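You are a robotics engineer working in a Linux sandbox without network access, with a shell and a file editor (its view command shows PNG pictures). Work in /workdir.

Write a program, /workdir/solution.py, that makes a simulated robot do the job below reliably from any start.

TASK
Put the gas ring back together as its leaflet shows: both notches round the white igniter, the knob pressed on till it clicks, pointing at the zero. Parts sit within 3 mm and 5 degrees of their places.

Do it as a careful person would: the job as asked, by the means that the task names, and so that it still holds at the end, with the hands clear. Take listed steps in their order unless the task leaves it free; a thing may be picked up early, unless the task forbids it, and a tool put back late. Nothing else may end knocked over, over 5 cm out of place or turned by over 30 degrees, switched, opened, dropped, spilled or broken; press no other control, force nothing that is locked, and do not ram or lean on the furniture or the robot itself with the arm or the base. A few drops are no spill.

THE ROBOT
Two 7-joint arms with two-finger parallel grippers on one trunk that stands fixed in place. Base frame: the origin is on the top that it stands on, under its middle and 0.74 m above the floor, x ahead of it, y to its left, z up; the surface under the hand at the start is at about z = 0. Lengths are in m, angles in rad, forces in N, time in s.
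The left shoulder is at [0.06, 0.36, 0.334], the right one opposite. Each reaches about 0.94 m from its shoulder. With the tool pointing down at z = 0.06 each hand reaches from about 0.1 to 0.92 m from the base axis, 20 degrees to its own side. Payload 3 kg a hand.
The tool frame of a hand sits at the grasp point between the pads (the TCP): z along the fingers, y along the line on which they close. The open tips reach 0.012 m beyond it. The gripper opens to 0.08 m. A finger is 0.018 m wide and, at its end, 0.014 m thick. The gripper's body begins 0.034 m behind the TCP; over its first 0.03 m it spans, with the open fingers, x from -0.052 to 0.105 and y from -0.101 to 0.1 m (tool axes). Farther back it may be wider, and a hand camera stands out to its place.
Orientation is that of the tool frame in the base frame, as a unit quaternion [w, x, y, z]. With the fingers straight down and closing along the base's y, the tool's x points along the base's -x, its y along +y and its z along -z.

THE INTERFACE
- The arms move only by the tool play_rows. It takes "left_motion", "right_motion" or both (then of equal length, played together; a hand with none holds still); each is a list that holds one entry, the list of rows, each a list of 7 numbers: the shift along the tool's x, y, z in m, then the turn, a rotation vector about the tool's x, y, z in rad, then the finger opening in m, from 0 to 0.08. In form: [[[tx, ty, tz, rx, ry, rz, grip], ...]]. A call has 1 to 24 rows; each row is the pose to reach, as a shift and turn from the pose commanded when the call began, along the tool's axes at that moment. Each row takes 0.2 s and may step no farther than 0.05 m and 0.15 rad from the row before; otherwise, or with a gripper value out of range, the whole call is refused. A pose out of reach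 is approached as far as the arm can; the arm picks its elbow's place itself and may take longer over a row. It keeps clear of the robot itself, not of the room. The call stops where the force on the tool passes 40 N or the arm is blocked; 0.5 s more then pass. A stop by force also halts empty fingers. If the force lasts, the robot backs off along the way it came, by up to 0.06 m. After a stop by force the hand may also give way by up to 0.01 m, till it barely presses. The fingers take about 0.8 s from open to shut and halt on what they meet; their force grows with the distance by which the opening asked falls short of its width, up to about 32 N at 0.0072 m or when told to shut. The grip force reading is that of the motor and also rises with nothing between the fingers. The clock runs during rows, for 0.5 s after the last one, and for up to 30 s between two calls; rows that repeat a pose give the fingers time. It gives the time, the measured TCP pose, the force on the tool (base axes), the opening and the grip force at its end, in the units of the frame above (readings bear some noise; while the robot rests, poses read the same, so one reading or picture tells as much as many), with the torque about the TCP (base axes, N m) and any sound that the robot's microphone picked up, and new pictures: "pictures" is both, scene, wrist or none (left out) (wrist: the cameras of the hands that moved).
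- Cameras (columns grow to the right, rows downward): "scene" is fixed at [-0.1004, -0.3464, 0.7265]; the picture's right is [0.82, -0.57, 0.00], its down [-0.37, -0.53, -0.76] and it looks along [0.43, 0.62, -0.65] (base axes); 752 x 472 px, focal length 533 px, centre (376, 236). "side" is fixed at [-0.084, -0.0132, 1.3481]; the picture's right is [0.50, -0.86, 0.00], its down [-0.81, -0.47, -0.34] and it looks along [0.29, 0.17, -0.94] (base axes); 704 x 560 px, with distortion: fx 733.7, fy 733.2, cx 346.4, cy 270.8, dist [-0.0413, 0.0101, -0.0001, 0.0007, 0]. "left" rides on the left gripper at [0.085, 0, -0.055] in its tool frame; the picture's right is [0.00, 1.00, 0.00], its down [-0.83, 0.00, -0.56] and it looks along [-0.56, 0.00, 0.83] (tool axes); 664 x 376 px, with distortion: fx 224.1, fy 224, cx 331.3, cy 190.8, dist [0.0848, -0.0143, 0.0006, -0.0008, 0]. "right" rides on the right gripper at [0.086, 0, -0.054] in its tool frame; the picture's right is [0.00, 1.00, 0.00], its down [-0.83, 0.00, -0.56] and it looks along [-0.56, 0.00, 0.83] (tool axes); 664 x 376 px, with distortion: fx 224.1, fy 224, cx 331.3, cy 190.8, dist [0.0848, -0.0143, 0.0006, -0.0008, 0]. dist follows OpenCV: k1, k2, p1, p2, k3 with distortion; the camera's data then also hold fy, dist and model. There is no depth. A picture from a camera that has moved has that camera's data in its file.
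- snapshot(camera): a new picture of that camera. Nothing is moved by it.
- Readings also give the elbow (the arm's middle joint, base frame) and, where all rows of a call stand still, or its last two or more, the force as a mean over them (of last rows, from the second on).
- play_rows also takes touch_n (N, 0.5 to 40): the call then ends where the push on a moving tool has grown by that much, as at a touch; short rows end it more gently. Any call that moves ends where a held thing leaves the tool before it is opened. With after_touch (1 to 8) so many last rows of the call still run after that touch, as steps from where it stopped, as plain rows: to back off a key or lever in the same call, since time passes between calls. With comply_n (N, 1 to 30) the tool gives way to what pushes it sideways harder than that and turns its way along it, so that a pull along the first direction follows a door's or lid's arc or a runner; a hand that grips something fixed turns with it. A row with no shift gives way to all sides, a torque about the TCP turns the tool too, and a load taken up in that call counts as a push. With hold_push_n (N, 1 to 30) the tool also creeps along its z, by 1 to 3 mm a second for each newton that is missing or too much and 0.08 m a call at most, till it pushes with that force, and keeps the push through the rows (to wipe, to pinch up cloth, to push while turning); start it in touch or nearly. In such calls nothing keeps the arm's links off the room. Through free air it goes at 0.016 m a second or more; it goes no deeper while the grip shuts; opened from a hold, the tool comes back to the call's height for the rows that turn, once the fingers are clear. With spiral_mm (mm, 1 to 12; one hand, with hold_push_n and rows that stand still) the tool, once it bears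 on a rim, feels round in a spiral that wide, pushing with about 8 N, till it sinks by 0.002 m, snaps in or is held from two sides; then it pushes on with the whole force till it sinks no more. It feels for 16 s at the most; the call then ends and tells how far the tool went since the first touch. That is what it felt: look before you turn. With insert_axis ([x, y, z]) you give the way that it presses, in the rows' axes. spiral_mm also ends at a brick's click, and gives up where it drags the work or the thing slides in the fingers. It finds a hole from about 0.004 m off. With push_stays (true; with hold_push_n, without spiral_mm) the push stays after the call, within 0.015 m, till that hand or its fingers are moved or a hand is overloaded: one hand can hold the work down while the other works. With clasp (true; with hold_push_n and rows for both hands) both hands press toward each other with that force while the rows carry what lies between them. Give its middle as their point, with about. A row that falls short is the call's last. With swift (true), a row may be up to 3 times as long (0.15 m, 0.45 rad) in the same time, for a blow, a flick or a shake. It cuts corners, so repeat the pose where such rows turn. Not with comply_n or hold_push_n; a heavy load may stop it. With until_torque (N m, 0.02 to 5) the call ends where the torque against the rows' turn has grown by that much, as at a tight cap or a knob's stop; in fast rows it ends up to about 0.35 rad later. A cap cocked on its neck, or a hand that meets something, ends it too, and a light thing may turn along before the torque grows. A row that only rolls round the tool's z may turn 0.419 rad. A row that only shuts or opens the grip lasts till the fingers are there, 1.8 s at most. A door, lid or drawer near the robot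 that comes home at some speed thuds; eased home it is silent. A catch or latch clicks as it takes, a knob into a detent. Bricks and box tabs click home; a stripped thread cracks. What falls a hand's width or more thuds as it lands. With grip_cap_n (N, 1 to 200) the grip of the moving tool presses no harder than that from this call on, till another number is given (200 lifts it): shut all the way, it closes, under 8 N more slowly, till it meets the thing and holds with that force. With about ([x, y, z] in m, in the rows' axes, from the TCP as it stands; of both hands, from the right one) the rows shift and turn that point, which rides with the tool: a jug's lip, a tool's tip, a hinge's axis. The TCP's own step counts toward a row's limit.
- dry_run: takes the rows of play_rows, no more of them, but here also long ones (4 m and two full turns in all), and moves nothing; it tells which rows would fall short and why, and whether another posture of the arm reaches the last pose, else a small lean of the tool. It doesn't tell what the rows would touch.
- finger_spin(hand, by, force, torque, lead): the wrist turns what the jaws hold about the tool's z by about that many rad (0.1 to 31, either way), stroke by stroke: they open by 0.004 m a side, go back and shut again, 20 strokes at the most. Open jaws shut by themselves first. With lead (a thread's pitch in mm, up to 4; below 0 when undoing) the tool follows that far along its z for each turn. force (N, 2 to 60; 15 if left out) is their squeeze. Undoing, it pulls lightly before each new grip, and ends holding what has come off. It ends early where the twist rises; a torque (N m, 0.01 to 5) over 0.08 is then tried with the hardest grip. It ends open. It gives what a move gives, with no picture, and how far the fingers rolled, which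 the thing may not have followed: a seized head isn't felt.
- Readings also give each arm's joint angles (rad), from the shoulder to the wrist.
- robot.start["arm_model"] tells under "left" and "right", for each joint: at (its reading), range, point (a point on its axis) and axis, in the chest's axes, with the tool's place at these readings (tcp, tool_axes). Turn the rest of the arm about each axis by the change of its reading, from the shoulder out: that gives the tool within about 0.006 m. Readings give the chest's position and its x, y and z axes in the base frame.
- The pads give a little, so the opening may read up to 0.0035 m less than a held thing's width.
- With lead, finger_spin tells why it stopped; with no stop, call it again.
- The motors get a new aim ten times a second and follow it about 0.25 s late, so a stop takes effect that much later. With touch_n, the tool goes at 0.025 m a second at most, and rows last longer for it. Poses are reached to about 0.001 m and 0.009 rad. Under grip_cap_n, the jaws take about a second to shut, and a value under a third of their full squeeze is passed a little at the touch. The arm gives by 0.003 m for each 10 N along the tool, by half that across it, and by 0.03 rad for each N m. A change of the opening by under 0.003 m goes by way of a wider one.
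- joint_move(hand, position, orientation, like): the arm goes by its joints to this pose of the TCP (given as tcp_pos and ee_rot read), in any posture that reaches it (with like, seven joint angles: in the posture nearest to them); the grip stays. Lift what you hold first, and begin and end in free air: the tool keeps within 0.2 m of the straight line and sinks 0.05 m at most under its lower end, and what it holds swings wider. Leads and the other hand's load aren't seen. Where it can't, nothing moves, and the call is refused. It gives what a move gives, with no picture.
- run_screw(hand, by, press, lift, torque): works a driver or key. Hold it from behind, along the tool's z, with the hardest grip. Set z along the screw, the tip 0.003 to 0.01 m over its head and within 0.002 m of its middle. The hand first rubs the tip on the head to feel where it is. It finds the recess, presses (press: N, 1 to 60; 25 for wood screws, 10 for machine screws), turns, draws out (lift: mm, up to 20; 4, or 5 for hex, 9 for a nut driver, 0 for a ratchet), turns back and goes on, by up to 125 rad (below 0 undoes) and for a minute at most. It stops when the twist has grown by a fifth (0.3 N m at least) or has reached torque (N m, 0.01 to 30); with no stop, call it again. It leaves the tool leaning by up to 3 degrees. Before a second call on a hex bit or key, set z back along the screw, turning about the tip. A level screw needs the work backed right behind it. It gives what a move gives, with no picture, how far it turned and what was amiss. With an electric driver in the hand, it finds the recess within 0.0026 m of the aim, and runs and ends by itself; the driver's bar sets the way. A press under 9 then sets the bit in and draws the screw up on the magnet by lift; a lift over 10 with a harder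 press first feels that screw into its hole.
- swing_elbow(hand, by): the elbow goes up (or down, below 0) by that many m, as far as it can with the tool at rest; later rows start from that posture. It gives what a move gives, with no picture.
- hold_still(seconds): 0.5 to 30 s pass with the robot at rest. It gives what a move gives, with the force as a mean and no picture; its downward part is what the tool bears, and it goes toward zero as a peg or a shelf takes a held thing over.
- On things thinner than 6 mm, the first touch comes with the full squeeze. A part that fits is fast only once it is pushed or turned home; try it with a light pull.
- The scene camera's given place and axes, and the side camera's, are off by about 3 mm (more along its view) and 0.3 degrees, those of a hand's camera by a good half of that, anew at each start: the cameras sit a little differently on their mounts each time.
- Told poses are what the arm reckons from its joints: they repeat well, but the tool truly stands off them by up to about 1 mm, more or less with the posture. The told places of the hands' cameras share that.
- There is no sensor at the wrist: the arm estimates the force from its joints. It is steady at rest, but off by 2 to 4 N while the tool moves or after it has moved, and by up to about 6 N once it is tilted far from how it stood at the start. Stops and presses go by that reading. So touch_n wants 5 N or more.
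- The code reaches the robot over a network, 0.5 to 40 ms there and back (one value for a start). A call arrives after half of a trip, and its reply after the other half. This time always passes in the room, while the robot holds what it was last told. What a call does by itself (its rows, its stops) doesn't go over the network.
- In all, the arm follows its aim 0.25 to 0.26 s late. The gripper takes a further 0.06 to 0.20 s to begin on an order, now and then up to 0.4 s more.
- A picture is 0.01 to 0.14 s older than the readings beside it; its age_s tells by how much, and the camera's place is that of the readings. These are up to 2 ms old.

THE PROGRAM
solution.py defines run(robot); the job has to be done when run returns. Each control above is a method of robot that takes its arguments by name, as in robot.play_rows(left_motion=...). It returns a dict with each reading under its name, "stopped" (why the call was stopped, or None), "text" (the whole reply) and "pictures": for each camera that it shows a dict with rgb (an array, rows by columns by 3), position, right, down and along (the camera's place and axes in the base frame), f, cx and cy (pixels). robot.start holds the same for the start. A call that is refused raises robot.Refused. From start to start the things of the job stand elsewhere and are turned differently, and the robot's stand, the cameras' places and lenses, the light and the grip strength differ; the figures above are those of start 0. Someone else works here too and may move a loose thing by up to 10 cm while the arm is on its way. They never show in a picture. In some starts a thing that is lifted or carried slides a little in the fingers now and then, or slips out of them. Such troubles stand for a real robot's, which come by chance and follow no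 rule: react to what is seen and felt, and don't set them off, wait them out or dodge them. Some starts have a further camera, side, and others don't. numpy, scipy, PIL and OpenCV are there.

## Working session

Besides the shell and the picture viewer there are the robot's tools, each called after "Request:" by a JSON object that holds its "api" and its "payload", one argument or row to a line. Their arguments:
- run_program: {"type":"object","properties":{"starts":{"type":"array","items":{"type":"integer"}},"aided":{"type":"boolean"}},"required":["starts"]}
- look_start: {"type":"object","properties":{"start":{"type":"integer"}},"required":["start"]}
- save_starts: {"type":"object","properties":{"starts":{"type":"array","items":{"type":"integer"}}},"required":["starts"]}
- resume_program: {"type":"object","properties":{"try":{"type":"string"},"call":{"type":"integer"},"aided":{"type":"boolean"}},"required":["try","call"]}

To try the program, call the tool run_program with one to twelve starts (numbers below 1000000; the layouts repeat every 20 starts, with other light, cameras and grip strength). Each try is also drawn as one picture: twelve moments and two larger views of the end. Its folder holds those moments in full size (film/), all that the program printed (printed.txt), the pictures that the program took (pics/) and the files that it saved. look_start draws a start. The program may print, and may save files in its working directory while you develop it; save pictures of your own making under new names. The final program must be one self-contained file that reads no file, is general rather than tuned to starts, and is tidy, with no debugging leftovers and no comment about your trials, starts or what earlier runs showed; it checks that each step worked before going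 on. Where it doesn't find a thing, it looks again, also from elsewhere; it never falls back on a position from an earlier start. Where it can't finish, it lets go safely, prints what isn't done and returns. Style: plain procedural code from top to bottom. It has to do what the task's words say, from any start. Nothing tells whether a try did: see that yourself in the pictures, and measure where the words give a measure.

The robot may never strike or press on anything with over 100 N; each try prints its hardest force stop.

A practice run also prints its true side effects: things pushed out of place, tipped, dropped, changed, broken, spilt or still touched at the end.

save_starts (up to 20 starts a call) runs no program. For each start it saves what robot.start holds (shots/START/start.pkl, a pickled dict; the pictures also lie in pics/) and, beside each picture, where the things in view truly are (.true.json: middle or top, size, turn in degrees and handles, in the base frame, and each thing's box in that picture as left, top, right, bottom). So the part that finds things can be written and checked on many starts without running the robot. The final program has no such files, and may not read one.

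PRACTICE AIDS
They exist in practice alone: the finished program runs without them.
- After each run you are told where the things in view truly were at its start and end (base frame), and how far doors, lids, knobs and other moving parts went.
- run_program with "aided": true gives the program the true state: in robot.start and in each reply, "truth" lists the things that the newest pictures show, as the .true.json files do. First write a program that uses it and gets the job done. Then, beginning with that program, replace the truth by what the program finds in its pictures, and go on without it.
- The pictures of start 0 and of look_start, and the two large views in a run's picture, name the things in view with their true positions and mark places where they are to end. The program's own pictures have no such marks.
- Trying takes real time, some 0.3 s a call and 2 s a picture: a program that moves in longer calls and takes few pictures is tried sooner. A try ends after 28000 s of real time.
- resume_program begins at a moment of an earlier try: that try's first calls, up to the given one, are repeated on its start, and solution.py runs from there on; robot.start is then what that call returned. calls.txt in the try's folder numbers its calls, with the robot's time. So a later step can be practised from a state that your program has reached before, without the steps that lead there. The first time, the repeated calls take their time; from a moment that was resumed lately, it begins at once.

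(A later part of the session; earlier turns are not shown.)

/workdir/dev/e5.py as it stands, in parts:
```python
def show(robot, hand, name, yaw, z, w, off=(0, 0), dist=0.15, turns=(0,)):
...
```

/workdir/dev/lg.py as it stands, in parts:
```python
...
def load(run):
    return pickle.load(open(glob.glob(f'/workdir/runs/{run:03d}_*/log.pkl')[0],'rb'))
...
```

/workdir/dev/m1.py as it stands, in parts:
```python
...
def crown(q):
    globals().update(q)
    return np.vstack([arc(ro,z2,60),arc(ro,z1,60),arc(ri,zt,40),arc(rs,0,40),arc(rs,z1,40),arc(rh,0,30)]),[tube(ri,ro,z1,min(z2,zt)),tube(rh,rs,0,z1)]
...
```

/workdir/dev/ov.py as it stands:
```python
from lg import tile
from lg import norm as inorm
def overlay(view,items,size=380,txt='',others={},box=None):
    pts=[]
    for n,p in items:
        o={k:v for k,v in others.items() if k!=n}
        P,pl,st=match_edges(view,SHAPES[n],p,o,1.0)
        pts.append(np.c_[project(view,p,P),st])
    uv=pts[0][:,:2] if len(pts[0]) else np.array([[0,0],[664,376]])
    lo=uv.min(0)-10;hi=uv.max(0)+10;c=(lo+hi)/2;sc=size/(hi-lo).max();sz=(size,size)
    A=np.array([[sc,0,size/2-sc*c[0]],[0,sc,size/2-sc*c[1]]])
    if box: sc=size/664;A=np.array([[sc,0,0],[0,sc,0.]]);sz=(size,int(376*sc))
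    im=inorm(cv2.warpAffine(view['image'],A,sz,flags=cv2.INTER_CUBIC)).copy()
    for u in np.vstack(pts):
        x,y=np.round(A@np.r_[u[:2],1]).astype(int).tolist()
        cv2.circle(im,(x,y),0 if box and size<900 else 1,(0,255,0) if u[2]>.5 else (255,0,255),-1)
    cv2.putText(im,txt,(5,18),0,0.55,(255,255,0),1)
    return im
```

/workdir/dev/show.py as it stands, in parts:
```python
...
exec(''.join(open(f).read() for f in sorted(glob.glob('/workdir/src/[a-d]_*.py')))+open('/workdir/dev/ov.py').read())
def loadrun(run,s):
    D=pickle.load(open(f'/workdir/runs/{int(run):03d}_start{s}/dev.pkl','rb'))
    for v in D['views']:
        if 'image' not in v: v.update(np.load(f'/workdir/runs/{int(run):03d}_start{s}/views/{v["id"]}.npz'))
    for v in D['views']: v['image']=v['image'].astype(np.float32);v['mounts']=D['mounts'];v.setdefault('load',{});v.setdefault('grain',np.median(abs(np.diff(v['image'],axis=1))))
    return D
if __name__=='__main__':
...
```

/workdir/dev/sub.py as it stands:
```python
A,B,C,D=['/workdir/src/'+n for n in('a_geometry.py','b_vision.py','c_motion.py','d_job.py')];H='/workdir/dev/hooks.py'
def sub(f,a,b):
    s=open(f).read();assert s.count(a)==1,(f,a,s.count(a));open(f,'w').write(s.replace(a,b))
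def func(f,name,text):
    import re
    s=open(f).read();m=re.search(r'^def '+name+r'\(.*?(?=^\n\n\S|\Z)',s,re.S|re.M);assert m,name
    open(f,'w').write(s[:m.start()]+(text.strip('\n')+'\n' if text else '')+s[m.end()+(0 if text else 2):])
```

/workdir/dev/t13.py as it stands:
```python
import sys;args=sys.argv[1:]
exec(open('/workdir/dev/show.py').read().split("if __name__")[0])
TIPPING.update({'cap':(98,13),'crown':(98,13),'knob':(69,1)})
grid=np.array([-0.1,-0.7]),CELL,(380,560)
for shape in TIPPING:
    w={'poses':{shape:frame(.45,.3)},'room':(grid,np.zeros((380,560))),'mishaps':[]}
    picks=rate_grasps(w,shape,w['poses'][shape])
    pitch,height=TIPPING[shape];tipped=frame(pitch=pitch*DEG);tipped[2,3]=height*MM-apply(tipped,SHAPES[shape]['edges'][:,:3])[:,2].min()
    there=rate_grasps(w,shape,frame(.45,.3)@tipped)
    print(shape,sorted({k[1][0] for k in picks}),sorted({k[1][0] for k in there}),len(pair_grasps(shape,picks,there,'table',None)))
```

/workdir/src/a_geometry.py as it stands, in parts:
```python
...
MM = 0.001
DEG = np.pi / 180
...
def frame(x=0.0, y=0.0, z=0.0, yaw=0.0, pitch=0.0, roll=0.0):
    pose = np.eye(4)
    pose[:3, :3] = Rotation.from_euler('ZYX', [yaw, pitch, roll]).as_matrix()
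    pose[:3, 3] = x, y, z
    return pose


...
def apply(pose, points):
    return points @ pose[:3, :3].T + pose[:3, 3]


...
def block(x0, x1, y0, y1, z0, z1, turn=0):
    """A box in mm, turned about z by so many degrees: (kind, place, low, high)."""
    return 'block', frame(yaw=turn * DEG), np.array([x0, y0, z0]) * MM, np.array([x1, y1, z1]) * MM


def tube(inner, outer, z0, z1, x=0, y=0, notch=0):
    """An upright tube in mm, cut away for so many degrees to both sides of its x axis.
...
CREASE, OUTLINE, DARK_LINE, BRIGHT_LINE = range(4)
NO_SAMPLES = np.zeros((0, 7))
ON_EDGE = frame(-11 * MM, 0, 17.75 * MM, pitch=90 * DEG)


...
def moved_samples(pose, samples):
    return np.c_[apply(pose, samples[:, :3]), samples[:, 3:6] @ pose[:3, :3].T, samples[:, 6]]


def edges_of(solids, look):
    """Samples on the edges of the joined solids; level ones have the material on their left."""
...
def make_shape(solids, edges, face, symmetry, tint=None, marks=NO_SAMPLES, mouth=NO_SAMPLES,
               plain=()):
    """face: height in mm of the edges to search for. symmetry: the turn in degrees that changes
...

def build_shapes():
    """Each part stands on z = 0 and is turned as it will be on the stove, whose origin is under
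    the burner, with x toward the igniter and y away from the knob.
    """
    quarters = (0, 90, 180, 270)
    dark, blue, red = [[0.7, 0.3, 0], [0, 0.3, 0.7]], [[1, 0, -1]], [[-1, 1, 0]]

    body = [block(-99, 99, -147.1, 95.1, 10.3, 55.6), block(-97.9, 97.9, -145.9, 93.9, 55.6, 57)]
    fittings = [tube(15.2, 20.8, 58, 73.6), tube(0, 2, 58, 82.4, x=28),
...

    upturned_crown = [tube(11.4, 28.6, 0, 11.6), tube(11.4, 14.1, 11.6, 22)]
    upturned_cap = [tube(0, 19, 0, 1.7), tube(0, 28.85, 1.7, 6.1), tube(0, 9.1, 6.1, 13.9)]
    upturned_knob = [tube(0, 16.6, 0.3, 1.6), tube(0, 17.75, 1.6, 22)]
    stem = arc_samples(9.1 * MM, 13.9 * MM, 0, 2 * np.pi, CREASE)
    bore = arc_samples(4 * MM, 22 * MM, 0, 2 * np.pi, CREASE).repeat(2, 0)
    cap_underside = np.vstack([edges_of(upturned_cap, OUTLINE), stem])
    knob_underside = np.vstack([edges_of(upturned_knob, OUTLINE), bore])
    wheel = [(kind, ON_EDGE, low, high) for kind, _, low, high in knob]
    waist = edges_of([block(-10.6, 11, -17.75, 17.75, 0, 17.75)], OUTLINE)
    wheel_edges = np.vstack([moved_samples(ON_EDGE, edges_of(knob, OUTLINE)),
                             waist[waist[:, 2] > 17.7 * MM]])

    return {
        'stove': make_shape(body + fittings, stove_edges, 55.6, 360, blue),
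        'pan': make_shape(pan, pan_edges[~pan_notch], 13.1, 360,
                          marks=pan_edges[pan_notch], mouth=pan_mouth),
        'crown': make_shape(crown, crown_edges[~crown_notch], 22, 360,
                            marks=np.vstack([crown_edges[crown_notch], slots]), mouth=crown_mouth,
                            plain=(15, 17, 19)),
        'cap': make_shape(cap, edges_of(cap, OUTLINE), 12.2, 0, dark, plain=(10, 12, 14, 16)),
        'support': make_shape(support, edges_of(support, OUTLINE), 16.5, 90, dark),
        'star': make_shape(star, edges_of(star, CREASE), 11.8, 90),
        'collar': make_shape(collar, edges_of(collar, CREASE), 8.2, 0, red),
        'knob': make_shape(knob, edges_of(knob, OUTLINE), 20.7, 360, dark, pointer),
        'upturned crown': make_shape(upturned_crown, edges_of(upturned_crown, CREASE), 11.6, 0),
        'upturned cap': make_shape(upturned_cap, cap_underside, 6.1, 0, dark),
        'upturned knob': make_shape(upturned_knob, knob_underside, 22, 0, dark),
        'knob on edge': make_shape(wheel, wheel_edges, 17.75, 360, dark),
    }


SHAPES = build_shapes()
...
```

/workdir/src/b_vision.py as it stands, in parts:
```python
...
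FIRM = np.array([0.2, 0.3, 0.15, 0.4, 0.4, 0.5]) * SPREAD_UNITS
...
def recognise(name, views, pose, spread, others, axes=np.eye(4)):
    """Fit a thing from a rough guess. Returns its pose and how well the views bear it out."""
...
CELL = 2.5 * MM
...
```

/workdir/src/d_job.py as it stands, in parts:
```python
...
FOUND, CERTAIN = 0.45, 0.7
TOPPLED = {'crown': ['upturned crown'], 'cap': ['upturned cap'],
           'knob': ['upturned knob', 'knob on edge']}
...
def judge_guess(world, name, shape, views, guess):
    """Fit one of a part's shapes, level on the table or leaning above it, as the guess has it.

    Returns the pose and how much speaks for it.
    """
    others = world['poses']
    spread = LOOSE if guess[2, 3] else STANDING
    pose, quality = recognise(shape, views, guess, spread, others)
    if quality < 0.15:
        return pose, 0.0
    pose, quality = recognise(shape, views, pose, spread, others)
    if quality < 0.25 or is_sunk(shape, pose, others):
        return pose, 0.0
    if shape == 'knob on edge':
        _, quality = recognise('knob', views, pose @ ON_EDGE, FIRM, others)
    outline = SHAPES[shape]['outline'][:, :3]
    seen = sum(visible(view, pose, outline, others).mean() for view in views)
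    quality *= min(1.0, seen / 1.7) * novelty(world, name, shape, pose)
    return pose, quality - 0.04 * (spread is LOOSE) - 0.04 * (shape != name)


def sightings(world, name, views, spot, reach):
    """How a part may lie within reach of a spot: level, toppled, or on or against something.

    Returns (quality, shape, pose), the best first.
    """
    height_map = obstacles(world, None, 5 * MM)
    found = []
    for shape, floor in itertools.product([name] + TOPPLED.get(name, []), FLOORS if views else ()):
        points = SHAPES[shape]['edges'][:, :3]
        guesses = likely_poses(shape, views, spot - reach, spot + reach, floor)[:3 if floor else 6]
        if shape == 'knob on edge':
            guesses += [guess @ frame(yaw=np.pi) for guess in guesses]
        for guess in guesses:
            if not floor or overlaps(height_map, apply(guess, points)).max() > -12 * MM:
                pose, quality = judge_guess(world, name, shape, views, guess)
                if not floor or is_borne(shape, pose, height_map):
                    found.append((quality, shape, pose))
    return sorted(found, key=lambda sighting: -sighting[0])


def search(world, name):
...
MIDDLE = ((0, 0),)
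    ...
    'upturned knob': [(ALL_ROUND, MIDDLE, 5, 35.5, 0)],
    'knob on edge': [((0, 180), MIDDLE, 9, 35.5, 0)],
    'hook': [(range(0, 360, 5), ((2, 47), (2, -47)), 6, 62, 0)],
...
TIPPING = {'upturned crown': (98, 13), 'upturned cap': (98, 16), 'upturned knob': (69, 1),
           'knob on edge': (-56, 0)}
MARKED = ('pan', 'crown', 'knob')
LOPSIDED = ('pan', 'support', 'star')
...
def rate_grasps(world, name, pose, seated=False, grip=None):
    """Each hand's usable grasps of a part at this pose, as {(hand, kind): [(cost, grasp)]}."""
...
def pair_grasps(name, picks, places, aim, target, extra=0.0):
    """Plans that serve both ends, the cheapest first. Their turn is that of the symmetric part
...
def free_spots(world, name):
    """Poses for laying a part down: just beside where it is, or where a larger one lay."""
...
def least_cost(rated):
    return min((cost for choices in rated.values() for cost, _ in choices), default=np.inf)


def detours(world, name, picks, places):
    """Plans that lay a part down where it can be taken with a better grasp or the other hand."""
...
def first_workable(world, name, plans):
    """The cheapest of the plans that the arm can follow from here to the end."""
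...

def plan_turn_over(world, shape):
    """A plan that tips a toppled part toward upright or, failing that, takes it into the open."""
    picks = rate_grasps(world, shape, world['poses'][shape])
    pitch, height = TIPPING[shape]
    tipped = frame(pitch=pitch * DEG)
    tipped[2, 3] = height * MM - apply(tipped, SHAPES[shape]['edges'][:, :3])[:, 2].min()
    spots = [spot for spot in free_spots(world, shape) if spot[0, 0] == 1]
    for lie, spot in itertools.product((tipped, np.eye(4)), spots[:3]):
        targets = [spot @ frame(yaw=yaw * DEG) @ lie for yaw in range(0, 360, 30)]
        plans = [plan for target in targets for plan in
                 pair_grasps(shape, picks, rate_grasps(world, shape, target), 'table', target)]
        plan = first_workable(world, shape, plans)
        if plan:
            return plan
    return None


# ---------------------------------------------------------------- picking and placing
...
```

Request:
{"api": "run_program", "payload": {
  "starts": [20,23,24,26],
  "aided": true
}}

```text
start 20: the program ran to its end; ended at 1550 s after 825 calls; force stops 0; side effects: none; picture: runs/023_start20/film.png
truly, at the start (base frame, m): drip pan middle [0.186, 0.032, 0.007], turned 128.0 degrees; burner crown middle [0.391, 0.421, 0.011], turned -75.0 degrees; burner cap middle [0.5, 0.557, 0.007], turned -35.0 degrees; pan support middle [0.224, 0.489, 0.025], turned 10.0 degrees; coffee pot star middle [0.356, 0.08, 0.006], turned 167.0 degrees; knob collar middle [0.354, -0.038, 0.004], turned -137.0 degrees; gas knob middle [0.458, 0.081, 0.011], turned -100.0 degrees; gas ring leaflet middle [0.616, 0.221, 0.133], turned -87.0 degrees; toy pail middle [0.436, 0.65, 0.017], turned 120.0 degrees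; grey stone ring middle [0.346, 0.665, 0.006], turned 90.0 degrees; short peg middle [0.414, -0.143, 0.041], turned 90.0 degrees; roof knob middle [0.426, 0.71, 0.009], turned 90.0 degrees; tall peg middle [0.414, -0.187, 0.062], turned 90.0 degrees; red stone ring middle [0.251, 0.665, 0.006], turned 123.0 degrees; tall peg middle [0.37, -0.143, 0.062], turned 90.0 degrees; gas ring middle [0.346, 0.26, 0.042], turned -90.0 degrees
truly, at the end (base frame, m): drip pan middle [0.362, 0.26, 0.065], turned -90.0 degrees; burner crown middle [0.361, 0.26, 0.075], turned -90.0 degrees; burner cap middle [0.362, 0.26, 0.086], turned 116.0 degrees; pan support middle [0.362, 0.26, 0.083], turned 0.0 degrees; coffee pot star middle [0.362, 0.261, 0.106], turned 180.0 degrees; knob collar middle [0.243, 0.259, 0.062], turned 133.0 degrees; gas knob middle [0.243, 0.26, 0.078], turned -89.0 degrees; saucer rack leaflet middle [0.63, -0.4, 0.133], turned -90.0 degrees; peg rail middle [0.401, -0.4, 0.009], turned 90.0 degrees; peg rail middle [0.463, -0.4, 0.009], turned 90.0 degrees; gas ring middle [0.346, 0.26, 0.042], turned -90.0 degrees; drip slab middle [0.281, -0.4, 0.013], turned -90.0 degrees; gas ring leaflet middle [0.616, 0.221, 0.133], turned -87.0 degrees; tall peg middle [0.414, -0.187, 0.062], turned 90.0 degrees; toy pail middle [0.436, 0.65, 0.017], turned 120.0 degrees; short peg middle [0.37, -0.187, 0.041], turned 90.0 degrees
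The gas ring is back together.

start 23: the program ran to its end; ended at 3089 s after 1022 calls; force stops 0; side effects: none; picture: runs/023_start23/film.png
truly, at the start (base frame, m): drip pan middle [0.268, -0.156, 0.007], turned -174.0 degrees; burner crown middle [0.438, 0.27, 0.011], turned 110.0 degrees; burner cap middle [0.412, 0.36, 0.007], turned 114.0 degrees; pan support middle [0.229, 0.281, 0.025], turned -99.0 degrees; coffee pot star middle [0.436, -0.115, 0.006], turned 130.0 degrees; knob collar middle [0.323, -0.277, 0.004], turned -65.0 degrees; gas knob middle [0.487, -0.312, 0.011], turned 9.0 degrees; tall peg middle [0.414, -0.387, 0.062], turned 90.0 degrees; gas ring leaflet middle [0.63, 0.06, 0.133], turned -90.0 degrees; short peg middle [0.414, -0.343, 0.041], turned 90.0 degrees; tall peg middle [0.37, -0.343, 0.062], turned 90.0 degrees; saucer rack leaflet middle [0.63, -0.6, 0.133], turned -90.0 degrees; short peg middle [0.37, -0.387, 0.041], turned 90.0 degrees; short peg middle [0.326, -0.343, 0.041], turned 90.0 degrees; short peg middle [0.326, -0.387, 0.041], turned 90.0 degrees; peg holder middle [0.326, -0.365, 0.011], turned -90.0 degrees
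truly, at the end (base frame, m): drip pan middle [0.361, 0.061, 0.065], turned -93.0 degrees; burner crown middle [0.274, -0.157, 0.028], turned -5.0 degrees; burner cap middle [0.412, 0.36, 0.007], turned 114.0 degrees; pan support middle [0.229, 0.281, 0.025], turned -99.0 degrees; coffee pot star middle [0.436, -0.115, 0.006], turned 130.0 degrees; knob collar middle [0.323, -0.277, 0.004], turned -65.0 degrees; gas knob middle [0.487, -0.312, 0.011], turned 9.0 degrees; tall peg middle [0.414, -0.387, 0.062], turned 90.0 degrees; tall peg middle [0.37, -0.343, 0.062], turned 90.0 degrees; short peg middle [0.37, -0.387, 0.041], turned 90.0 degrees; short peg middle [0.414, -0.343, 0.041], turned 90.0 degrees; short peg middle [0.326, -0.387, 0.041], turned 90.0 degrees; tall peg middle [0.282, -0.387, 0.062], turned 90.0 degrees; toy pail middle [0.436, 0.45, 0.017], turned 120.0 degrees; short peg middle [0.326, -0.343, 0.041], turned 90.0 degrees; tall peg middle [0.282, -0.343, 0.062], turned 90.0 degrees
Not fitted: crown, cap, support, star, collar, knob

start 24: the program ran to its end; ended at 2666 s after 855 calls; force stops 0; side effects: none; picture: runs/023_start24/film.png
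truly, at the start (base frame, m): drip pan middle [0.226, -0.191, 0.007], turned 22.0 degrees; burner crown middle [0.455, 0.305, 0.011], turned -117.0 degrees; burner cap middle [0.479, 0.21, 0.007], turned 9.0 degrees; pan support middle [0.251, 0.244, 0.025], turned 45.0 degrees; coffee pot star middle [0.397, -0.175, 0.006], turned 133.0 degrees; knob collar middle [0.487, -0.356, 0.004], turned 19.0 degrees; gas knob middle [0.557, -0.365, 0.011], turned 110.0 degrees; tall peg middle [0.37, -0.393, 0.062], turned 90.0 degrees; tall peg middle [0.414, -0.437, 0.062], turned 90.0 degrees; gas ring leaflet middle [0.626, -0.035, 0.133], turned -91.0 degrees; short peg middle [0.414, -0.393, 0.041], turned 90.0 degrees; short peg middle [0.37, -0.437, 0.041], turned 90.0 degrees; short peg middle [0.326, -0.393, 0.041], turned 90.0 degrees; tall peg middle [0.282, -0.393, 0.062], turned 90.0 degrees; short peg middle [0.326, -0.437, 0.041], turned 90.0 degrees; tall peg middle [0.282, -0.437, 0.062], turned 90.0 degrees
truly, at the end (base frame, m): drip pan middle [0.362, 0.01, 0.065], turned -90.0 degrees; burner crown middle [0.231, -0.192, 0.028], turned -31.0 degrees; burner cap middle [0.479, 0.21, 0.007], turned 9.0 degrees; pan support middle [0.251, 0.244, 0.025], turned 45.0 degrees; coffee pot star middle [0.397, -0.175, 0.006], turned 133.0 degrees; knob collar middle [0.487, -0.356, 0.004], turned 19.0 degrees; gas knob middle [0.557, -0.365, 0.011], turned 110.0 degrees; tall peg middle [0.414, -0.437, 0.062], turned 90.0 degrees; tall peg middle [0.37, -0.393, 0.062], turned 90.0 degrees; short peg middle [0.414, -0.393, 0.041], turned 90.0 degrees; short peg middle [0.37, -0.437, 0.041], turned 90.0 degrees; short peg middle [0.326, -0.437, 0.041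], turned 90.0 degrees; tall peg middle [0.282, -0.437, 0.062], turned 90.0 degrees; short peg middle [0.326, -0.393, 0.041], turned 90.0 degrees; tall peg middle [0.282, -0.393, 0.062], turned 90.0 degrees; toy pail middle [0.436, 0.4, 0.017], turned 120.0 degrees
Not fitted: crown, cap, support, star, collar, knob

start 26: the program ran to its end; ended at 1479 s after 739 calls; force stops 0; side effects: none; picture: runs/023_start26/film.png
truly, at the start (base frame, m): drip pan middle [0.13, -0.204, 0.007], turned -129.0 degrees; burner crown middle [0.411, 0.203, 0.011], turned -28.0 degrees; burner cap middle [0.43, 0.3, 0.007], turned -119.0 degrees; pan support middle [0.248, 0.245, 0.025], turned 22.0 degrees; coffee pot star middle [0.368, -0.165, 0.006], turned 145.0 degrees; knob collar middle [0.426, -0.371, 0.004], turned -50.0 degrees; gas knob middle [0.413, -0.28, 0.011], turned -165.0 degrees; gas ring leaflet middle [0.58, 0.01, 0.133], turned -90.0 degrees; short peg middle [0.364, -0.393, 0.041], turned 90.0 degrees; tall peg middle [0.32, -0.393, 0.062], turned 90.0 degrees; tall peg middle [0.364, -0.437, 0.062], turned 90.0 degrees; short peg middle [0.32, -0.437, 0.041], turned 90.0 degrees; short peg middle [0.276, -0.393, 0.041], turned 90.0 degrees; tall peg middle [0.232, -0.393, 0.062], turned 90.0 degrees; short peg middle [0.276, -0.437, 0.041], turned 90.0 degrees; tall peg middle [0.232, -0.437, 0.062], turned 90.0 degrees
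truly, at the end (base frame, m): drip pan middle [0.312, 0.01, 0.065], turned -90.0 degrees; burner crown middle [0.313, 0.01, 0.075], turned -90.0 degrees; burner cap middle [0.312, 0.01, 0.086], turned -11.0 degrees; pan support middle [0.312, 0.011, 0.083], turned 0.0 degrees; coffee pot star middle [0.312, 0.011, 0.106], turned 180.0 degrees; knob collar middle [0.194, 0.01, 0.062], turned -20.0 degrees; gas knob middle [0.193, 0.01, 0.078], turned -90.0 degrees; tall peg middle [0.364, -0.437, 0.062], turned 90.0 degrees; tall peg middle [0.32, -0.393, 0.062], turned 90.0 degrees; short peg middle [0.364, -0.393, 0.041], turned 90.0 degrees; short peg middle [0.32, -0.437, 0.041], turned 90.0 degrees; toy pail middle [0.386, 0.4, 0.017], turned 120.0 degrees; roof knob middle [0.376, 0.46, 0.009], turned 90.0 degrees; short peg middle [0.276, -0.437, 0.041], turned 90.0 degrees; short peg middle [0.276, -0.393, 0.041], turned 90.0 degrees; roof knob middle [0.376, 0.515, 0.009], turned 90.0 degrees
The gas ring is back together.
```

```bash
cd /workdir; for s in 20 23 24 26; do echo == $s; grep -E "PLAN|SEARCH|PROBE|leant|left the|END|PICK .* None" runs/023_start$s/log.txt | grep -vE "PLAN (pan|support|star|collar)" | sed -E 's/ r0\.[0-9]+ tw.*cost/ cost/; s/ J[-0-9.,]+//; s/(cost [0-9.]+) \(.*\)/\1/' | cut -c1-130 | head -34; done
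```

```text
== 20
  158 PLAN crown left call 90 pitch 72 cost 15.8 w57 table
  226 SEARCH crown (154.9 31.6 0.0|-0.2 0.0 0.0) T([0.154, 0.032] y0.0 t0 z0.0)
  256 PLAN crown left call 132 pitch 0 cost 0.8 w57 table
  326 SEARCH crown (187.6 31.1 0.0|29.9 0.0 0.0) T([0.187, 0.031] y30.0 t0 z0.0)
  356 PLAN crown left call 174 pitch 0 cost 0.7 w57 table
  423 SEARCH crown (187.1 31.4 0.0|29.9 0.0 0.0) T([0.186, 0.032] y30.0 t0 z0.0)
  452 PLAN crown left call 216 pitch 0 cost 0.7 w57 table
  486 PROBE-END crown
  559 SEARCH crown (187.3 31.4 0.0|30.0 0.0 0.0) T([0.187, 0.031] y30.0 t0 z0.0)
  568 PLAN crown right call 268 pitch 21 cost 4.3 w57 seat
  628 PLAN cap left call 305 pitch 72 cost 15.8 w58 table
  728 SEARCH upturned cap (221.9 22.5 0.0|0.0 0.0 0.0) T([0.222, 0.022] y180.0 t180 z0.0)
  728 PROBE-END upturned cap
  740 PLAN upturned_cap right call 360 pitch 72 cost 16.9 w58 table
  807 SEARCH cap (230.4 33.0 0.0|-0.0 0.0 0.0) T([0.23, 0.032] y116.0 t0 z0.0)
  822 PLAN cap right call 401 pitch 0 cost 1.9 w58 seat
 1014 PLAN knob left call 540 pitch 43 cost 4.8 w36 table
 1082 SEARCH knob (225.0 489.2 0.0|29.9 0.0 0.0) T([0.225, 0.489] y30.0 t0 z0.0)
 1118 PLAN knob left call 580 pitch 36 cost 4.2 w36 table
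 1170 SEARCH knob (223.9 489.0 0.0|30.0 0.0 0.0) T([0.224, 0.489] y30.0 t0 z0.0)
 1206 PLAN knob left call 618 pitch 36 cost 4.2 w36 table
 1257 SEARCH knob (225.1 488.5 0.0|30.1 0.0 0.0) T([0.225, 0.488] y30.0 t0 z0.0)
 1294 PLAN knob left call 656 pitch 36 cost 4.2 w36 table
 1320 PROBE-END knob
 1338 SEARCH knob (224.2 488.7 0.0|28.8 0.0 0.0) T([0.224, 0.488] y30.0 t0 z0.0)
 1378 PLAN knob left call 752 pitch 36 cost 8.4 w36 table
 1462 SEARCH knob (186.4 31.0 0.0|-0.0 0.0 0.0) T([0.186, 0.031] y0.0 t0 z0.0)
 1496 PLAN knob right call 791 pitch 7 cost 2.0 w36 seat
 1550 END cpu 401 rss 294
== 23
  123 CALL 66 play_rows left [1.1, 1.7, 0.0] 0.0 stopped in row 1 (left hand): the held thing left the tool; the commanded pose is
  128 PICK pan None 0.0801 0.1
  159 SEARCH pan (272.4 -156.8 0.0|-177.7 0.0 0.0) T([0.273, -0.157] y-177.0 t0 z0.0)
  224 PLAN crown left call 124 pitch 0 cost 0.5 w57 table
  276 SEARCH crown (266.3 -156.0 0.0|29.9 0.0 0.0) T([0.267, -0.157] y30.0 t0 z0.0)
  276 PLAN crown left call 159 pitch 72 cost 27.4 w57 table
 1366 SEARCH None  T([0.274, -0.157] y-5.0 t90 z0.0)
 1366 PROBE-END None
 3065 SEARCH None  T([0.274, -0.157] y-5.0 t90 z0.0)
 3089 END cpu 1165 rss 293
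== 24
  152 PLAN crown left call 86 pitch 72 cost 17.9 w57 table
 1329 SEARCH None  T([0.231, -0.192] y-31.0 t90 z0.0)
 1329 PROBE-END None
 2646 SEARCH None  T([0.231, -0.192] y-31.0 t90 z0.0)
 2666 END cpu 1179 rss 291
== 26
  140 PLAN crown left call 84 pitch -14 cost 4.4 w57 table
  190 SEARCH crown (130.6 -203.6 0.0|-119.9 0.0 0.0) T([0.131, -0.204] y-120.0 t0 z0.0)
  190 PLAN crown left call 114 pitch -14 cost 3.7 w57 table
  239 SEARCH crown (129.2 -204.8 0.0|-119.9 0.0 0.0) T([0.129, -0.205] y-120.0 t0 z0.0)
  239 PLAN crown left call 142 pitch -14 cost 3.7 w57 table
  288 SEARCH crown (129.7 -204.3 0.0|-120.1 0.0 0.0) T([0.13, -0.205] y-120.0 t0 z0.0)
  288 PLAN crown left call 170 pitch -14 cost 3.7 w57 table
  332 PROBE-END crown
  369 SEARCH crown (129.3 -204.0 0.0|-119.8 0.0 0.0) T([0.129, -0.204] y-120.0 t0 z0.0)
  369 PLAN crown left call 206 pitch 21 cost 7.7 w57 seat
  412 PLAN cap left call 238 pitch 72 cost 16.8 w58 table
  575 SEARCH upturned cap (165.9 -203.6 0.0|-0.0 0.0 0.0) T([0.166, -0.204] y-151.0 t180 z0.0)
  575 PROBE-END upturned cap
  589 PLAN upturned_cap left call 306 pitch 72 cost 18.1 w58 table
  602 PICK upturned_cap None 0.0756 0.1
  617 SEARCH upturned cap (84.4 -159.9 0.0|0.1 0.0 0.0) T([0.085, -0.159] y-151.0 t180 z0.0)
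  634 PLAN upturned_cap left call 326 pitch 72 cost 18.2 w58 table
  687 SEARCH cap (172.3 -197.5 0.0|0.0 0.0 0.0) T([0.172, -0.198] y-175.0 t0 z0.0)
  687 PLAN cap left call 359 pitch 21 cost 4.1 w58 seat
  884 PLAN knob left call 498 pitch 55 cost 3.4 w36 table
 1095 SEARCH knob on edge (260.5 259.4 0.0|32.6 0.0 0.0) T([0.262, 0.259] y-58.0 t90 z-0.003)
 1117 PLAN knob_on_edge right call 576 pitch 49 cost 3.2 w36 table
 1179 SEARCH knob (268.3 258.2 0.0|-168.2 0.0 0.0) T([0.269, 0.257] y-168.0 t0 z0.0)
 1215 PLAN knob left call 616 pitch -33 cost 4.1 w36 table
 1332 SEARCH knob on edge (258.6 246.3 0.0|-0.2 0.0 0.0) T([0.26, 0.245] y1.0 t85 z-0.001)
 1332 PLAN knob_on_edge right call 667 pitch 49 cost 3.1 w36 table
 1378 PROBE-END knob on edge
 1397 SEARCH knob (260.2 253.1 0.0|-148.5 0.0 0.0) T([0.261, 0.252] y-149.0 t0 z0.0)
 1397 PLAN knob right call 705 pitch 0 cost 2.5 w36 seat
 1479 END cpu 297 rss 288
```

```bash
cd /workdir && sed -n '/PLAN knob left call 540/,/PLAN knob left call 580/p' runs/023_start20/log.txt | grep -E "T\(|PLAN|CALL" | grep -v close_in | cut -c1-200; echo; sed -n '/PLAN knob left call 498/,/PLAN knob right call 705/p' runs/023_start26/log.txt | grep -E "T\(|PLAN|CALL" | grep -v close_in | cut -c1-200
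```

```text
 1014 PLAN knob left call 540 pitch 43 r0.494 tw-34 yaw-131 -> r0.336 tw22 yaw-0 cost 4.8 (224.6 489.0 0.0|30.0 0.0 0.0) w36 J-0.2,-0.5,-0.6,2.4,-0.3,1.1,-0.6 table
 1036   f257 pick knob v173/1 q0.53 [0.50 0.76 -0.04|0.14 -0.10 0.43] (459.2 80.6 0.2|-100.2 -0.1 0.1) T([0.459, 0.08] y-100.0 t0 z0.0)
 1038   f259 sight_load knob v174/1 q0.84 [0.05 -0.02 0.32|-0.20 -0.25 -0.05] T([0.459, 0.08] y-100.0 t0 z0.04)
 1048   f261 sight_load knob v175/1 q0.82 [0.03 0.01 0.49|-0.15 -0.26 0.02] T([0.226, 0.49] y29.0 t0 z0.037)
 1082   f262 sightings knob v178 q0.91 (225.0 489.2 0.0|29.9 0.0 0.0) T([0.225, 0.489] y30.0 t0 z0.0) uptu:0.68 uptu:0.68 uptu:0.67 knob:0.37 
 1082 SEARCH knob (225.0 489.2 0.0|29.9 0.0 0.0) T([0.225, 0.489] y30.0 t0 z0.0)
 1118 PLAN knob left call 580 pitch 36 r0.334 tw40 yaw30 -> r0.333 tw40 yaw30 cost 4.2 (224.6 489.0 0.0|30.0 0.0 0.0) w36 J0.2,-0.6,-0.4,2.6,-0.2,1.1,-0.6 table

  884 PLAN knob left call 498 pitch 55 r0.744 tw-63 yaw-166 -> r0.349 tw79 yaw30 cost 3.4 (247.4 245.3 17.4|30.0 69.0 0.0) w36 J-0.7,-0.5,0.0,2.6,0.0,1.1,-0.8 table
  907   f261 pick knob v170/1 q0.68 [0.26 -0.43 0.05|-0.12 0.06 0.56] (412.2 -279.7 0.0|-165.2 0.1 -0.1) T([0.412, -0.28] y-165.0 t0 z0.0)
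  909   f263 sight_load knob v171/1 q0.75 [-0.12 -0.10 -0.00|-0.09 0.34 -0.63] T([0.413, -0.28] y-165.0 t0 z0.039)
  924   f265 sight_load knob v172/1 q0.74 [0.02 -0.17 -0.07|-0.27 0.10 -1.31] T([0.257, 0.25] y31.0 t69 z0.042)
 1003   f266 sightings knob_on_edge v175 q0.86 (260.7 259.6 0.0|32.8 0.0 0.0) T([0.262, 0.259] y-58.0 t90 z-0.003) uptu:0.41 uptu:0.41 uptu:0.36 uptu:0.35
 1095   f267 sightings knob_on_edge v178 q0.87 (260.5 259.4 0.0|32.6 0.0 0.0) T([0.262, 0.259] y-58.0 t90 z-0.003) uptu:0.40 uptu:0.40 uptu:0.40 uptu:0.40 
 1095 SEARCH knob on edge (260.5 259.4 0.0|32.6 0.0 0.0) T([0.262, 0.259] y-58.0 t90 z-0.003)
 1117 PLAN knob_on_edge right call 576 pitch 49 r0.671 tw97 yaw-147 -> r0.771 tw-79 yaw30 cost 3.2 (247.4 245.3 8.5|-150.0 -56.0 -0.0) w36 J-0.6,-0.6,0.3,2.6,0.2,1.1,-1.0 table
 1137   f274 pick knob on edge v184/1 q0.70 [-0.21 -0.32 0.03|-0.06 0.01 -0.45] (261.6 259.6 0.4|31.7 0.0 -0.1) T([0.262, 0.258] y-59.0 t90 z-0.003)
 1139   f276 sight_load knob on edge v185/1 q0.74 [-0.23 -0.00 -0.15|-0.02 1.37 -0.05] T([0.262, 0.258] y-59.0 t90 z0.037)
 1151   f278 sight_load knob on edge v186/1 q0.77 [1.38 0.09 0.40|0.09 -2.22 0.43] T([0.262, 0.252] y-164.0 t34 z0.036)
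 1179   f279 sightings knob v189 q0.89 (268.3 258.2 0.0|-168.2 0.0 0.0) T([0.269, 0.257] y-168.0 t0 z0.0) uptu:0.66 uptu:0.65 uptu:0.65 uptu:0.37
 1179 SEARCH knob (268.3 258.2 0.0|-168.2 0.0 0.0) T([0.269, 0.257] y-168.0 t0 z0.0)
 1215 PLAN knob left call 616 pitch -33 r0.339 tw70 yaw12 -> r0.337 tw-115 yaw180 cost 4.1 (247.4 245.3 17.4|-0.0 69.0 -0.0) w36 J-0.1,-0.4,-0.6,2.4,-0.3,1.1,-0.6 table
 1233   f286 pick knob v195/1 q0.61 [0.03 0.22 0.02|0.12 -0.01 -0.25] (269.3 257.3 0.3|-168.6 -0.0 0.1) T([0.269, 0.257] y-168.0 t0 z0.0)
 1234   f288 sight_load knob v196/1 q0.83 [-0.06 0.02 -0.06|-0.16 0.02 0.54] T([0.269, 0.257] y-168.0 t0 z0.04)
 1247   f290 sight_load knob v197/1 q0.77 [-0.05 0.07 -0.23|-0.16 -0.15 0.37] T([0.257, 0.245] y1.0 t69 z0.041)
 1294   f291 sightings knob_on_edge v200 q0.74 (258.5 246.1 0.0|0.5 0.0 0.0) T([0.26, 0.245] y1.0 t85 z-0.001) uptu:0.45 uptu:0.44 uptu:0.38 uptu:0.38 
 1332   f292 sightings knob_on_edge v203 q0.71 (258.6 246.3 0.0|-0.2 0.0 0.0) T([0.26, 0.245] y1.0 t85 z-0.001) uptu:0.43 uptu:0.42 uptu:0.39
 1332 SEARCH knob on edge (258.6 246.3 0.0|-0.2 0.0 0.0) T([0.26, 0.245] y1.0 t85 z-0.001)
 1332 PLAN knob_on_edge right call 667 pitch 49 r0.646 tw65 yaw180 -> r0.771 tw-79 yaw30 cost 3.1 (247.4 245.3 8.5|-150.0 -56.0 -0.0) w36 J1.2,0.6,-0.0,1.6,0.3,1.3,0.7 table
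 1356   f299 pick knob on edge v209/1 q0.58 [-0.30 0.24 0.01|-0.12 -0.02 -0.98] (258.7 246.3 -0.6|-0.1 -0.0 -0.1) T([0.26, 0.245] y4.0 t85 z-0.001)
 1358   f301 sight_load knob on edge v210/1 q0.72 [2.03 0.15 0.59|0.18 -4.01 0.76] T([0.26, 0.245] y5.0 t85 z0.039)
 1369   f303 sight_load knob on edge v211/1 q0.75 [2.52 0.22 0.74|0.25 -5.05 1.04] T([0.261, 0.251] y-150.0 t29 z0.04)
 1378 CALL 691 play_rows right [1.6, -0.3, -0.5] 0.0801 right hand out of reach, approached as far as the arm can: row 7 (row 7: the arm is stretched; short by 0.026 m and 0.0 rad)
 1397   f304 sightings knob v214 q0.94 (260.2 253.1 0.0|-148.5 0.0 0.0) T([0.261, 0.252] y-149.0 t0 z0.0) uptu:0.72
 1397 SEARCH knob (260.2 253.1 0.0|-148.5 0.0 0.0) T([0.261, 0.252] y-149.0 t0 z0.0)
 1397 PLAN knob right call 705 pitch 0 r0.645 tw-25 yaw92 -> r0.393 tw34 yaw150 cost 2.5 (191.9 10.4 66.2|-90.1 0.0 0.2) w36 J1.0,-0.2,0.0,2.6,0.1,0.8,0.6 seat
```

```bash
cd /workdir && cat > /tmp/e.py <<'E'
exec(open('dev/sub.py').read())
sub(A,"""ON_EDGE = frame(-11 * MM, 0, 17.75 * MM, pitch=90 * DEG)
""","""ON_EDGE = {'crown on edge': frame(-16.2 * MM, 0, 28.6 * MM, pitch=90 * DEG),
           'knob on edge': frame(-11 * MM, 0, 17.75 * MM, pitch=90 * DEG)}
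""")
sub(A,"""def build_shapes():""",'''def wheel_shape(name, solids, look, footprint, tint=None):
    """The shape of a round part on its edge, which is searched for as the top of this block."""
    place, face = ON_EDGE[name], footprint[3][2]
    outline = edges_of([footprint], look)
    outline = outline[outline[:, 2] > face - 0.01 * MM]
    shape = make_shape([(kind, place, low, high) for kind, _, low, high in solids],
                       moved_samples(place, edges_of(solids, look)), face / MM, 360, tint)
    return {**shape, 'outline': outline}


def build_shapes():''')
sub(A,"""    wheel = [(kind, ON_EDGE, low, high) for kind, _, low, high in knob]
    waist = edges_of([block(-10.6, 11, -17.75, 17.75, 0, 17.75)], OUTLINE)
    wheel_edges = np.vstack([moved_samples(ON_EDGE, edges_of(knob, OUTLINE)),
                             waist[waist[:, 2] > 17.7 * MM]])
""","""    round_crown = [crown[0], tube(11.4, 28.6, 10.4, 22)]
""")
sub(A,"""        'knob on edge': make_shape(wheel, wheel_edges, 17.75, 360, dark),
""","""        'crown on edge': wheel_shape('crown on edge', round_crown, CREASE,
                                     block(-5.8, 5.8, -18, 18, 0, 54)),
        'knob on edge': wheel_shape('knob on edge', knob, OUTLINE,
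                                    block(-10.6, 11, -17.75, 17.75, 0, 17.75), dark),
""")
sub(D,"TOPPLED = {'crown': ['upturned crown'],","TOPPLED = {'crown': ['upturned crown', 'crown on edge'],")
sub(D,"""    if shape == 'knob on edge':
        _, quality = recognise('knob', views, pose @ ON_EDGE, FIRM, others)
""","""    if shape in ON_EDGE:
        _, quality = recognise(name, views, pose @ ON_EDGE[shape], FIRM, others)
""")
sub(D,"""        if shape == 'knob on edge':
            guesses""","""        if shape in ON_EDGE:
            guesses""")
sub(D,"""                    found.append((quality, shape, pose))
""","""                    found.append((quality, shape, pose))
        if shape == name and not floor and any(quality > CERTAIN for quality, _, _ in found):
            break
""")
sub(D,"MARKED = ('pan', 'crown', 'knob')","MARKED = ('pan', 'crown', 'knob', *ON_EDGE)")
sub(D,"""    'knob on edge': [((0, 180)""","""    'crown on edge': [((0, 180), MIDDLE, 20, 57, 0)],
    'knob on edge': [((0, 180)""")
sub(D,"""           'knob on edge': (-56, 0)}""","""           'crown on edge': (-69, 0), 'knob on edge': (-56, 0)}""")
func(D,'plan_turn_over','''
def plan_turn_over(world, shape):
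    """A plan that tips a toppled part toward upright or first lays it where that can be done."""
    picks = rate_grasps(world, shape, world['poses'][shape])
    pitch, height = TIPPING[shape]
    tipped = frame(pitch=pitch * DEG)
    tipped[2, 3] = height * MM - apply(tipped, SHAPES[shape]['edges'][:, :3])[:, 2].min()
    spots = [spot for spot in free_spots(world, shape) if spot[0, 0] == 1]
    plans, onward = [], {}
    for spot, yaw in itertools.product(spots[:3], range(0, 360, 20)):
        target = spot @ frame(yaw=yaw * DEG) @ tipped
        places = rate_grasps(world, shape, target)
        plans += pair_grasps(shape, picks, places, 'table', target)
        onward.update(places)
    return (first_workable(world, shape, plans)
            or first_workable(world, shape, detours(world, shape, picks, onward)))
''')
E
python /tmp/e.py; python dev/t13.py; grep -h sightings runs/023_start2[34]/log.txt | grep -n "" | cut -c1-150 | sed -n '1,3p'; grep -h sightings runs/023_start24/log.txt | head -3 | cut -c1-150
python - <<'E'
s=open('dev/show.py').read()
s=s.replace('''def loadrun(run,s):''','''class Lazy(dict):
    def __missing__(v,k):
        if k not in('image','valid'): raise KeyError(k)
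        z=np.load(v['file']);v['image']=z['image'].astype(np.float32);v['valid']=z['valid'];return v[k]
def loadrun(run,s):''')
a=s.index("    for v in D['views']:\n");b=s.index("    return D")
s=s[:a]+'''    D['views']=[Lazy(v,file=f'/workdir/runs/{int(run):03d}_start{s}/views/{v["id"]}.npz',mounts=D['mounts']) for v in D['views']]
    for v in D['views']:
        if 'image' in v: v['image']=v['image'].astype(np.float32);v.setdefault('load',{});v.setdefault('grain',np.median(abs(np.diff(v['image'],axis=1))))
'''+s[b:]
open('dev/show.py','w').write(s)
E
```

```text
upturned crown [-26, -20, -14, -7, 0, 7, 14, 21, 28, 36, 43] [-26] 21
upturned cap [-26, -20, -14, -7, 0, 7, 14, 21, 28, 36, 43] [-26] 21
upturned knob [-26, -20, -14, -7, 0, 7, 14, 21, 28, 36, 43] [-26, -20, -14, 36, 43] 240
crown on edge [-26, -20, -14, -7, 0, 7, 14, 21, 28, 36, 43] [-26, -20, 36, 43] 1
knob on edge [-26, -20, -14, -7, 0, 7, 14, 21, 28, 36, 43] [-26, -20, -14, -7, 28, 36, 43] 7
cap [-26, -20, -14, -7, 0, 7, 14, 21, 28, 36, 43] [-26] 21
crown [-26, -20, -14, -7, 0, 7, 14, 21, 28, 36, 43] [-26] 1
knob [-26, -20, -14, -7, 0, 7, 14, 21, 28, 36, 43] [-26, -20, -14, 36, 43] 23
1:  159   f19 sightings pan v27 q0.72 (272.4 -156.8 0.0|-177.7 0.0 0.0) T([0.273, -0.157] y-177.0 t0 z0.0) 
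2:  276   f58 sightings crown v51 q0.77 (266.3 -156.0 0.0|29.9 0.0 0.0) T([0.267, -0.157] y30.0 t0 z0.0) uptu:0.33 uptu:0.33 uptu:0.31 uptu:0.31
3:  341   f70 sightings upturned_crown v62 q0.37 (284.5 -158.4 0.0|-0.0 0.0 0.0) T([0.274, -0.157] y-5.0 t90 z0.0) uptu:0.32
  213   f48 sightings upturned_crown v41 q0.38 (393.5 -176.7 0.0|0.0 0.0 0.0) T([0.231, -0.192] y-31.0 t90 z0.0) uptu:0.34 uptu:0.33
  262   f49 sightings upturned_crown v44 q0.37 (394.9 -177.6 0.0|0.0 0.0 0.0) T([0.231, -0.192] y-31.0 t90 z0.0) 
  292   f50 sightings upturned_crown v47 q0.21 (476.8 -351.0 6.4|0.1 -4.5 1.7) T([0.231, -0.192] y-31.0 t90 z0.0) 
```

```bash
cd /workdir && (python dev/s1.py 23 23 crown 0.28 62 63 64; python dev/s1.py 23 23 crown 0 65 66 67;  python dev/s1.py 23 24 crown 0.28 41 42 43; python dev/s1.py 23 23 crown 0.28 51 52 53 ) > /tmp/o1 2>&1 & cd /workdir; (python dev/s1.py 23 26 knob 0.28 175 176 177; python dev/s1.py 23 26 knob 0 178 179 180; python dev/s1.py 23 26 knob 0 203 204 205) > /tmp/o2 2>&1; wait; cat /tmp/o1 /tmp/o2; python dev/show.py 23 23 640 v62 v63 v65
```

```text
== 23 23 crown [62, 63, 64] [0.274, -0.157, 0.028] y -5.0 t 90 64.0s
  0.37 upturned crown [ 10.5  -1.1 -17. ] tilt 0 yaw 0
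  0.31 upturned crown [157.1  41.9 -17. ] tilt 0 yaw -0
  0.31 upturned crown [ 200.4 -133.7    3. ] tilt 9 yaw 0
  0.25 crown on edge [  97.  -216.1    0.6] tilt 0 yaw -18
  0.23 crown on edge [ 102.8 -198.8   10.3] tilt 7 yaw -18
== 23 23 crown [65, 66, 67] [0.274, -0.157, 0.028] y -5.0 t 90 12.3s
  0.44 crown on edge [4.3 1.1 0.6] tilt 0 yaw -0
  0.31 upturned crown [ -0.7   6.2 -17. ] tilt 0 yaw 0
  0.00 crown [  9.3   3.7 -17. ] tilt 0 yaw 176
  0.00 crown on edge [-22.7  28.8   0.6] tilt 0 yaw 161
== 23 24 crown [41, 42, 43] [0.231, -0.192, 0.028] y -31.0 t 90 52.5s
  0.38 upturned crown [162.3  15.5 -17. ] tilt 0 yaw -0
  0.34 upturned crown [ 241.8 -148.7   -9.8] tilt 22 yaw -0
  0.22 crown on edge [ 178.2 -221.8    0.6] tilt 0 yaw -164
  0.17 crown on edge [ 173.8 -207.4    5.5] tilt 3 yaw -164
  0.00 crown [ 242.8 -146.1  -17. ] tilt 0 yaw -25
== 23 23 crown [51, 52, 53] [0.267, -0.157, 0.011] y 30.0 t 0 3.9s
  0.77 crown [-0.7  1.  -0. ] tilt 0 yaw 30
  0.00 crown [ 208.2 -146.    -0. ] tilt 0 yaw 22
== 23 26 knob [175, 176, 177] [0.262, 0.259, 0.018] y -58.0 t 90 33.5s
  0.87 knob on edge [-1.3  0.7 -0.3] tilt 0 yaw 33
  0.41 upturned knob [-4.4 -0.9 -7. ] tilt 0 yaw 0
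  0.38 upturned knob [-60.9 237.1  -7. ] tilt 0 yaw 0
  0.17 knob on edge [238.4 178.9  -0.3] tilt 0 yaw 135
  0.14 upturned knob [256.  266.9  56.3] tilt 3 yaw -0
== 23 26 knob [178, 179, 180] [0.262, 0.259, 0.018] y -58.0 t 90 14.3s
  0.87 knob on edge [-1.5  0.5 -0.3] tilt 0 yaw 33
  0.40 upturned knob [-4. -1. -7.] tilt 0 yaw 0
  0.07 knob on edge [14.7 27.4 -0.3] tilt 0 yaw 153
  0.00 knob [-5.3  0.2 -7. ] tilt 0 yaw -141
== 23 26 knob [203, 204, 205] [0.26, 0.245, 0.018] y 1.0 t 85 14.3s
  0.70 knob on edge [-1.5  1.4 -0.3] tilt 0 yaw -1
  0.43 upturned knob [-4.9  1.  -7. ] tilt 0 yaw 0
  0.00 knob [-5.6  0.6 -7. ] tilt 0 yaw -172
```

View /workdir/v/a.png

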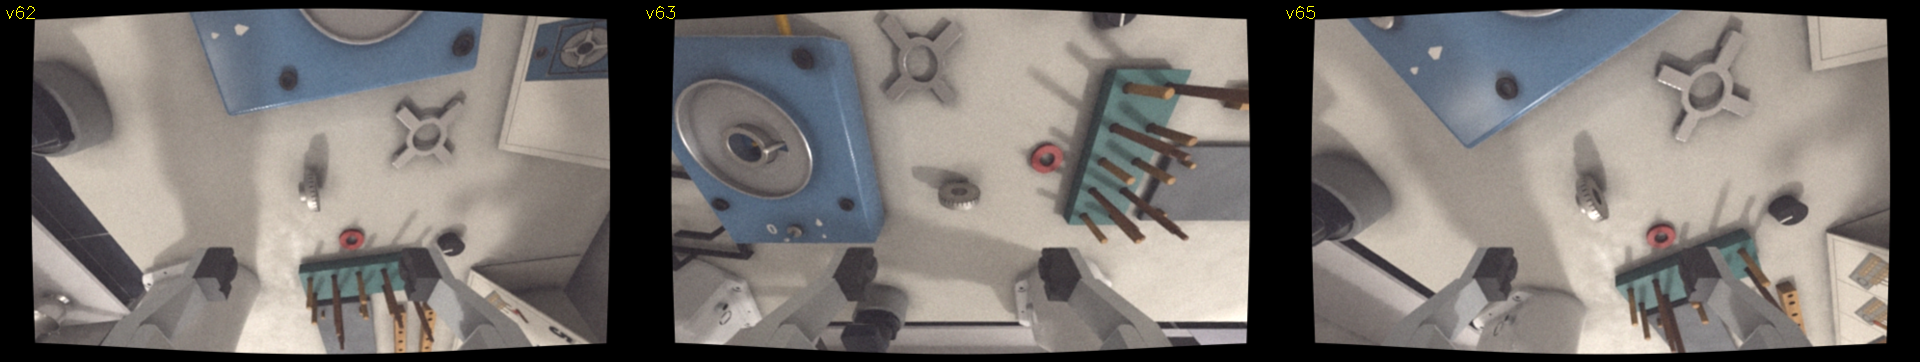

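```bash
cd /workdir && cp src_bak21/a_geometry.py src/a_geometry.py && cat > /tmp/e.py <<'E'
exec(open('dev/sub.py').read())
sub(D,"TOPPLED = {'crown': ['upturned crown', 'crown on edge'],","TOPPLED = {'crown': ['upturned crown'],")
sub(D,"""    if shape in ON_EDGE:
        _, quality = recognise(name, views, pose @ ON_EDGE[shape], FIRM, others)
""","""    if shape == 'knob on edge':
        _, quality = recognise(name, views, pose @ ON_EDGE, FIRM, others)
""")
sub(D,"""        if shape in ON_EDGE:
            guesses""","""        if shape == 'knob on edge':
            guesses""")
sub(D,"MARKED = ('pan', 'crown', 'knob', *ON_EDGE)","MARKED = ('pan', 'crown', 'knob', 'knob on edge')")
sub(D,"""    'crown on edge': [((0, 180), MIDDLE, 20, 57, 0)],
""","")
sub(D,"""           'crown on edge': (-69, 0), 'knob on edge': (-56, 0)}""","""           'knob on edge': (-56, 0)}""")
E
python /tmp/e.py; cat > /tmp/t.py <<'E'
exec(open('/workdir/dev/show.py').read().split("if __name")[0])
grid=np.array([-0.1,-0.7]),CELL,(380,560)
for shape in ('upturned crown',):
  for pitch in (98,101,104,107,110):
    w={'poses':{shape:frame(.45,.3)},'room':(grid,np.zeros((380,560))),'mishaps':[]}
    picks=rate_grasps(w,shape,w['poses'][shape]);o=[]
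    for height in range(10,40,2):
        tipped=frame(pitch=pitch*DEG);tipped[2,3]=height*MM-apply(tipped,SHAPES[shape]['edges'][:,:3])[:,2].min()
        there=rate_grasps(w,shape,frame(.45,.3)@tipped)
        if there: o.append((height,round(least_cost(there),1)))
    print(shape,pitch,o[:4])
E
python /tmp/t.py
```

```text
upturned crown 98 [(14, np.float64(2.7)), (16, np.float64(2.7)), (18, np.float64(2.6)), (20, np.float64(2.1))]
upturned crown 101 [(18, np.float64(2.7)), (20, np.float64(2.7)), (22, np.float64(2.6)), (24, np.float64(2.1))]
upturned crown 104 [(20, np.float64(2.7)), (22, np.float64(2.7)), (24, np.float64(2.6)), (26, np.float64(2.1))]
upturned crown 107 [(24, np.float64(2.7)), (26, np.float64(2.7)), (28, np.float64(2.7)), (30, np.float64(2.1))]
upturned crown 110 [(28, np.float64(2.7)), (30, np.float64(2.7)), (32, np.float64(2.7)), (34, np.float64(2.7))]<string>:1260: UserWarning: Gimbal lock detected. Setting third angle to zero since it is not possible to uniquely determine all angles.
<string>:1262: UserWarning: Gimbal lock detected. Setting third angle to zero since it is not possible to uniquely determine all angles.
```

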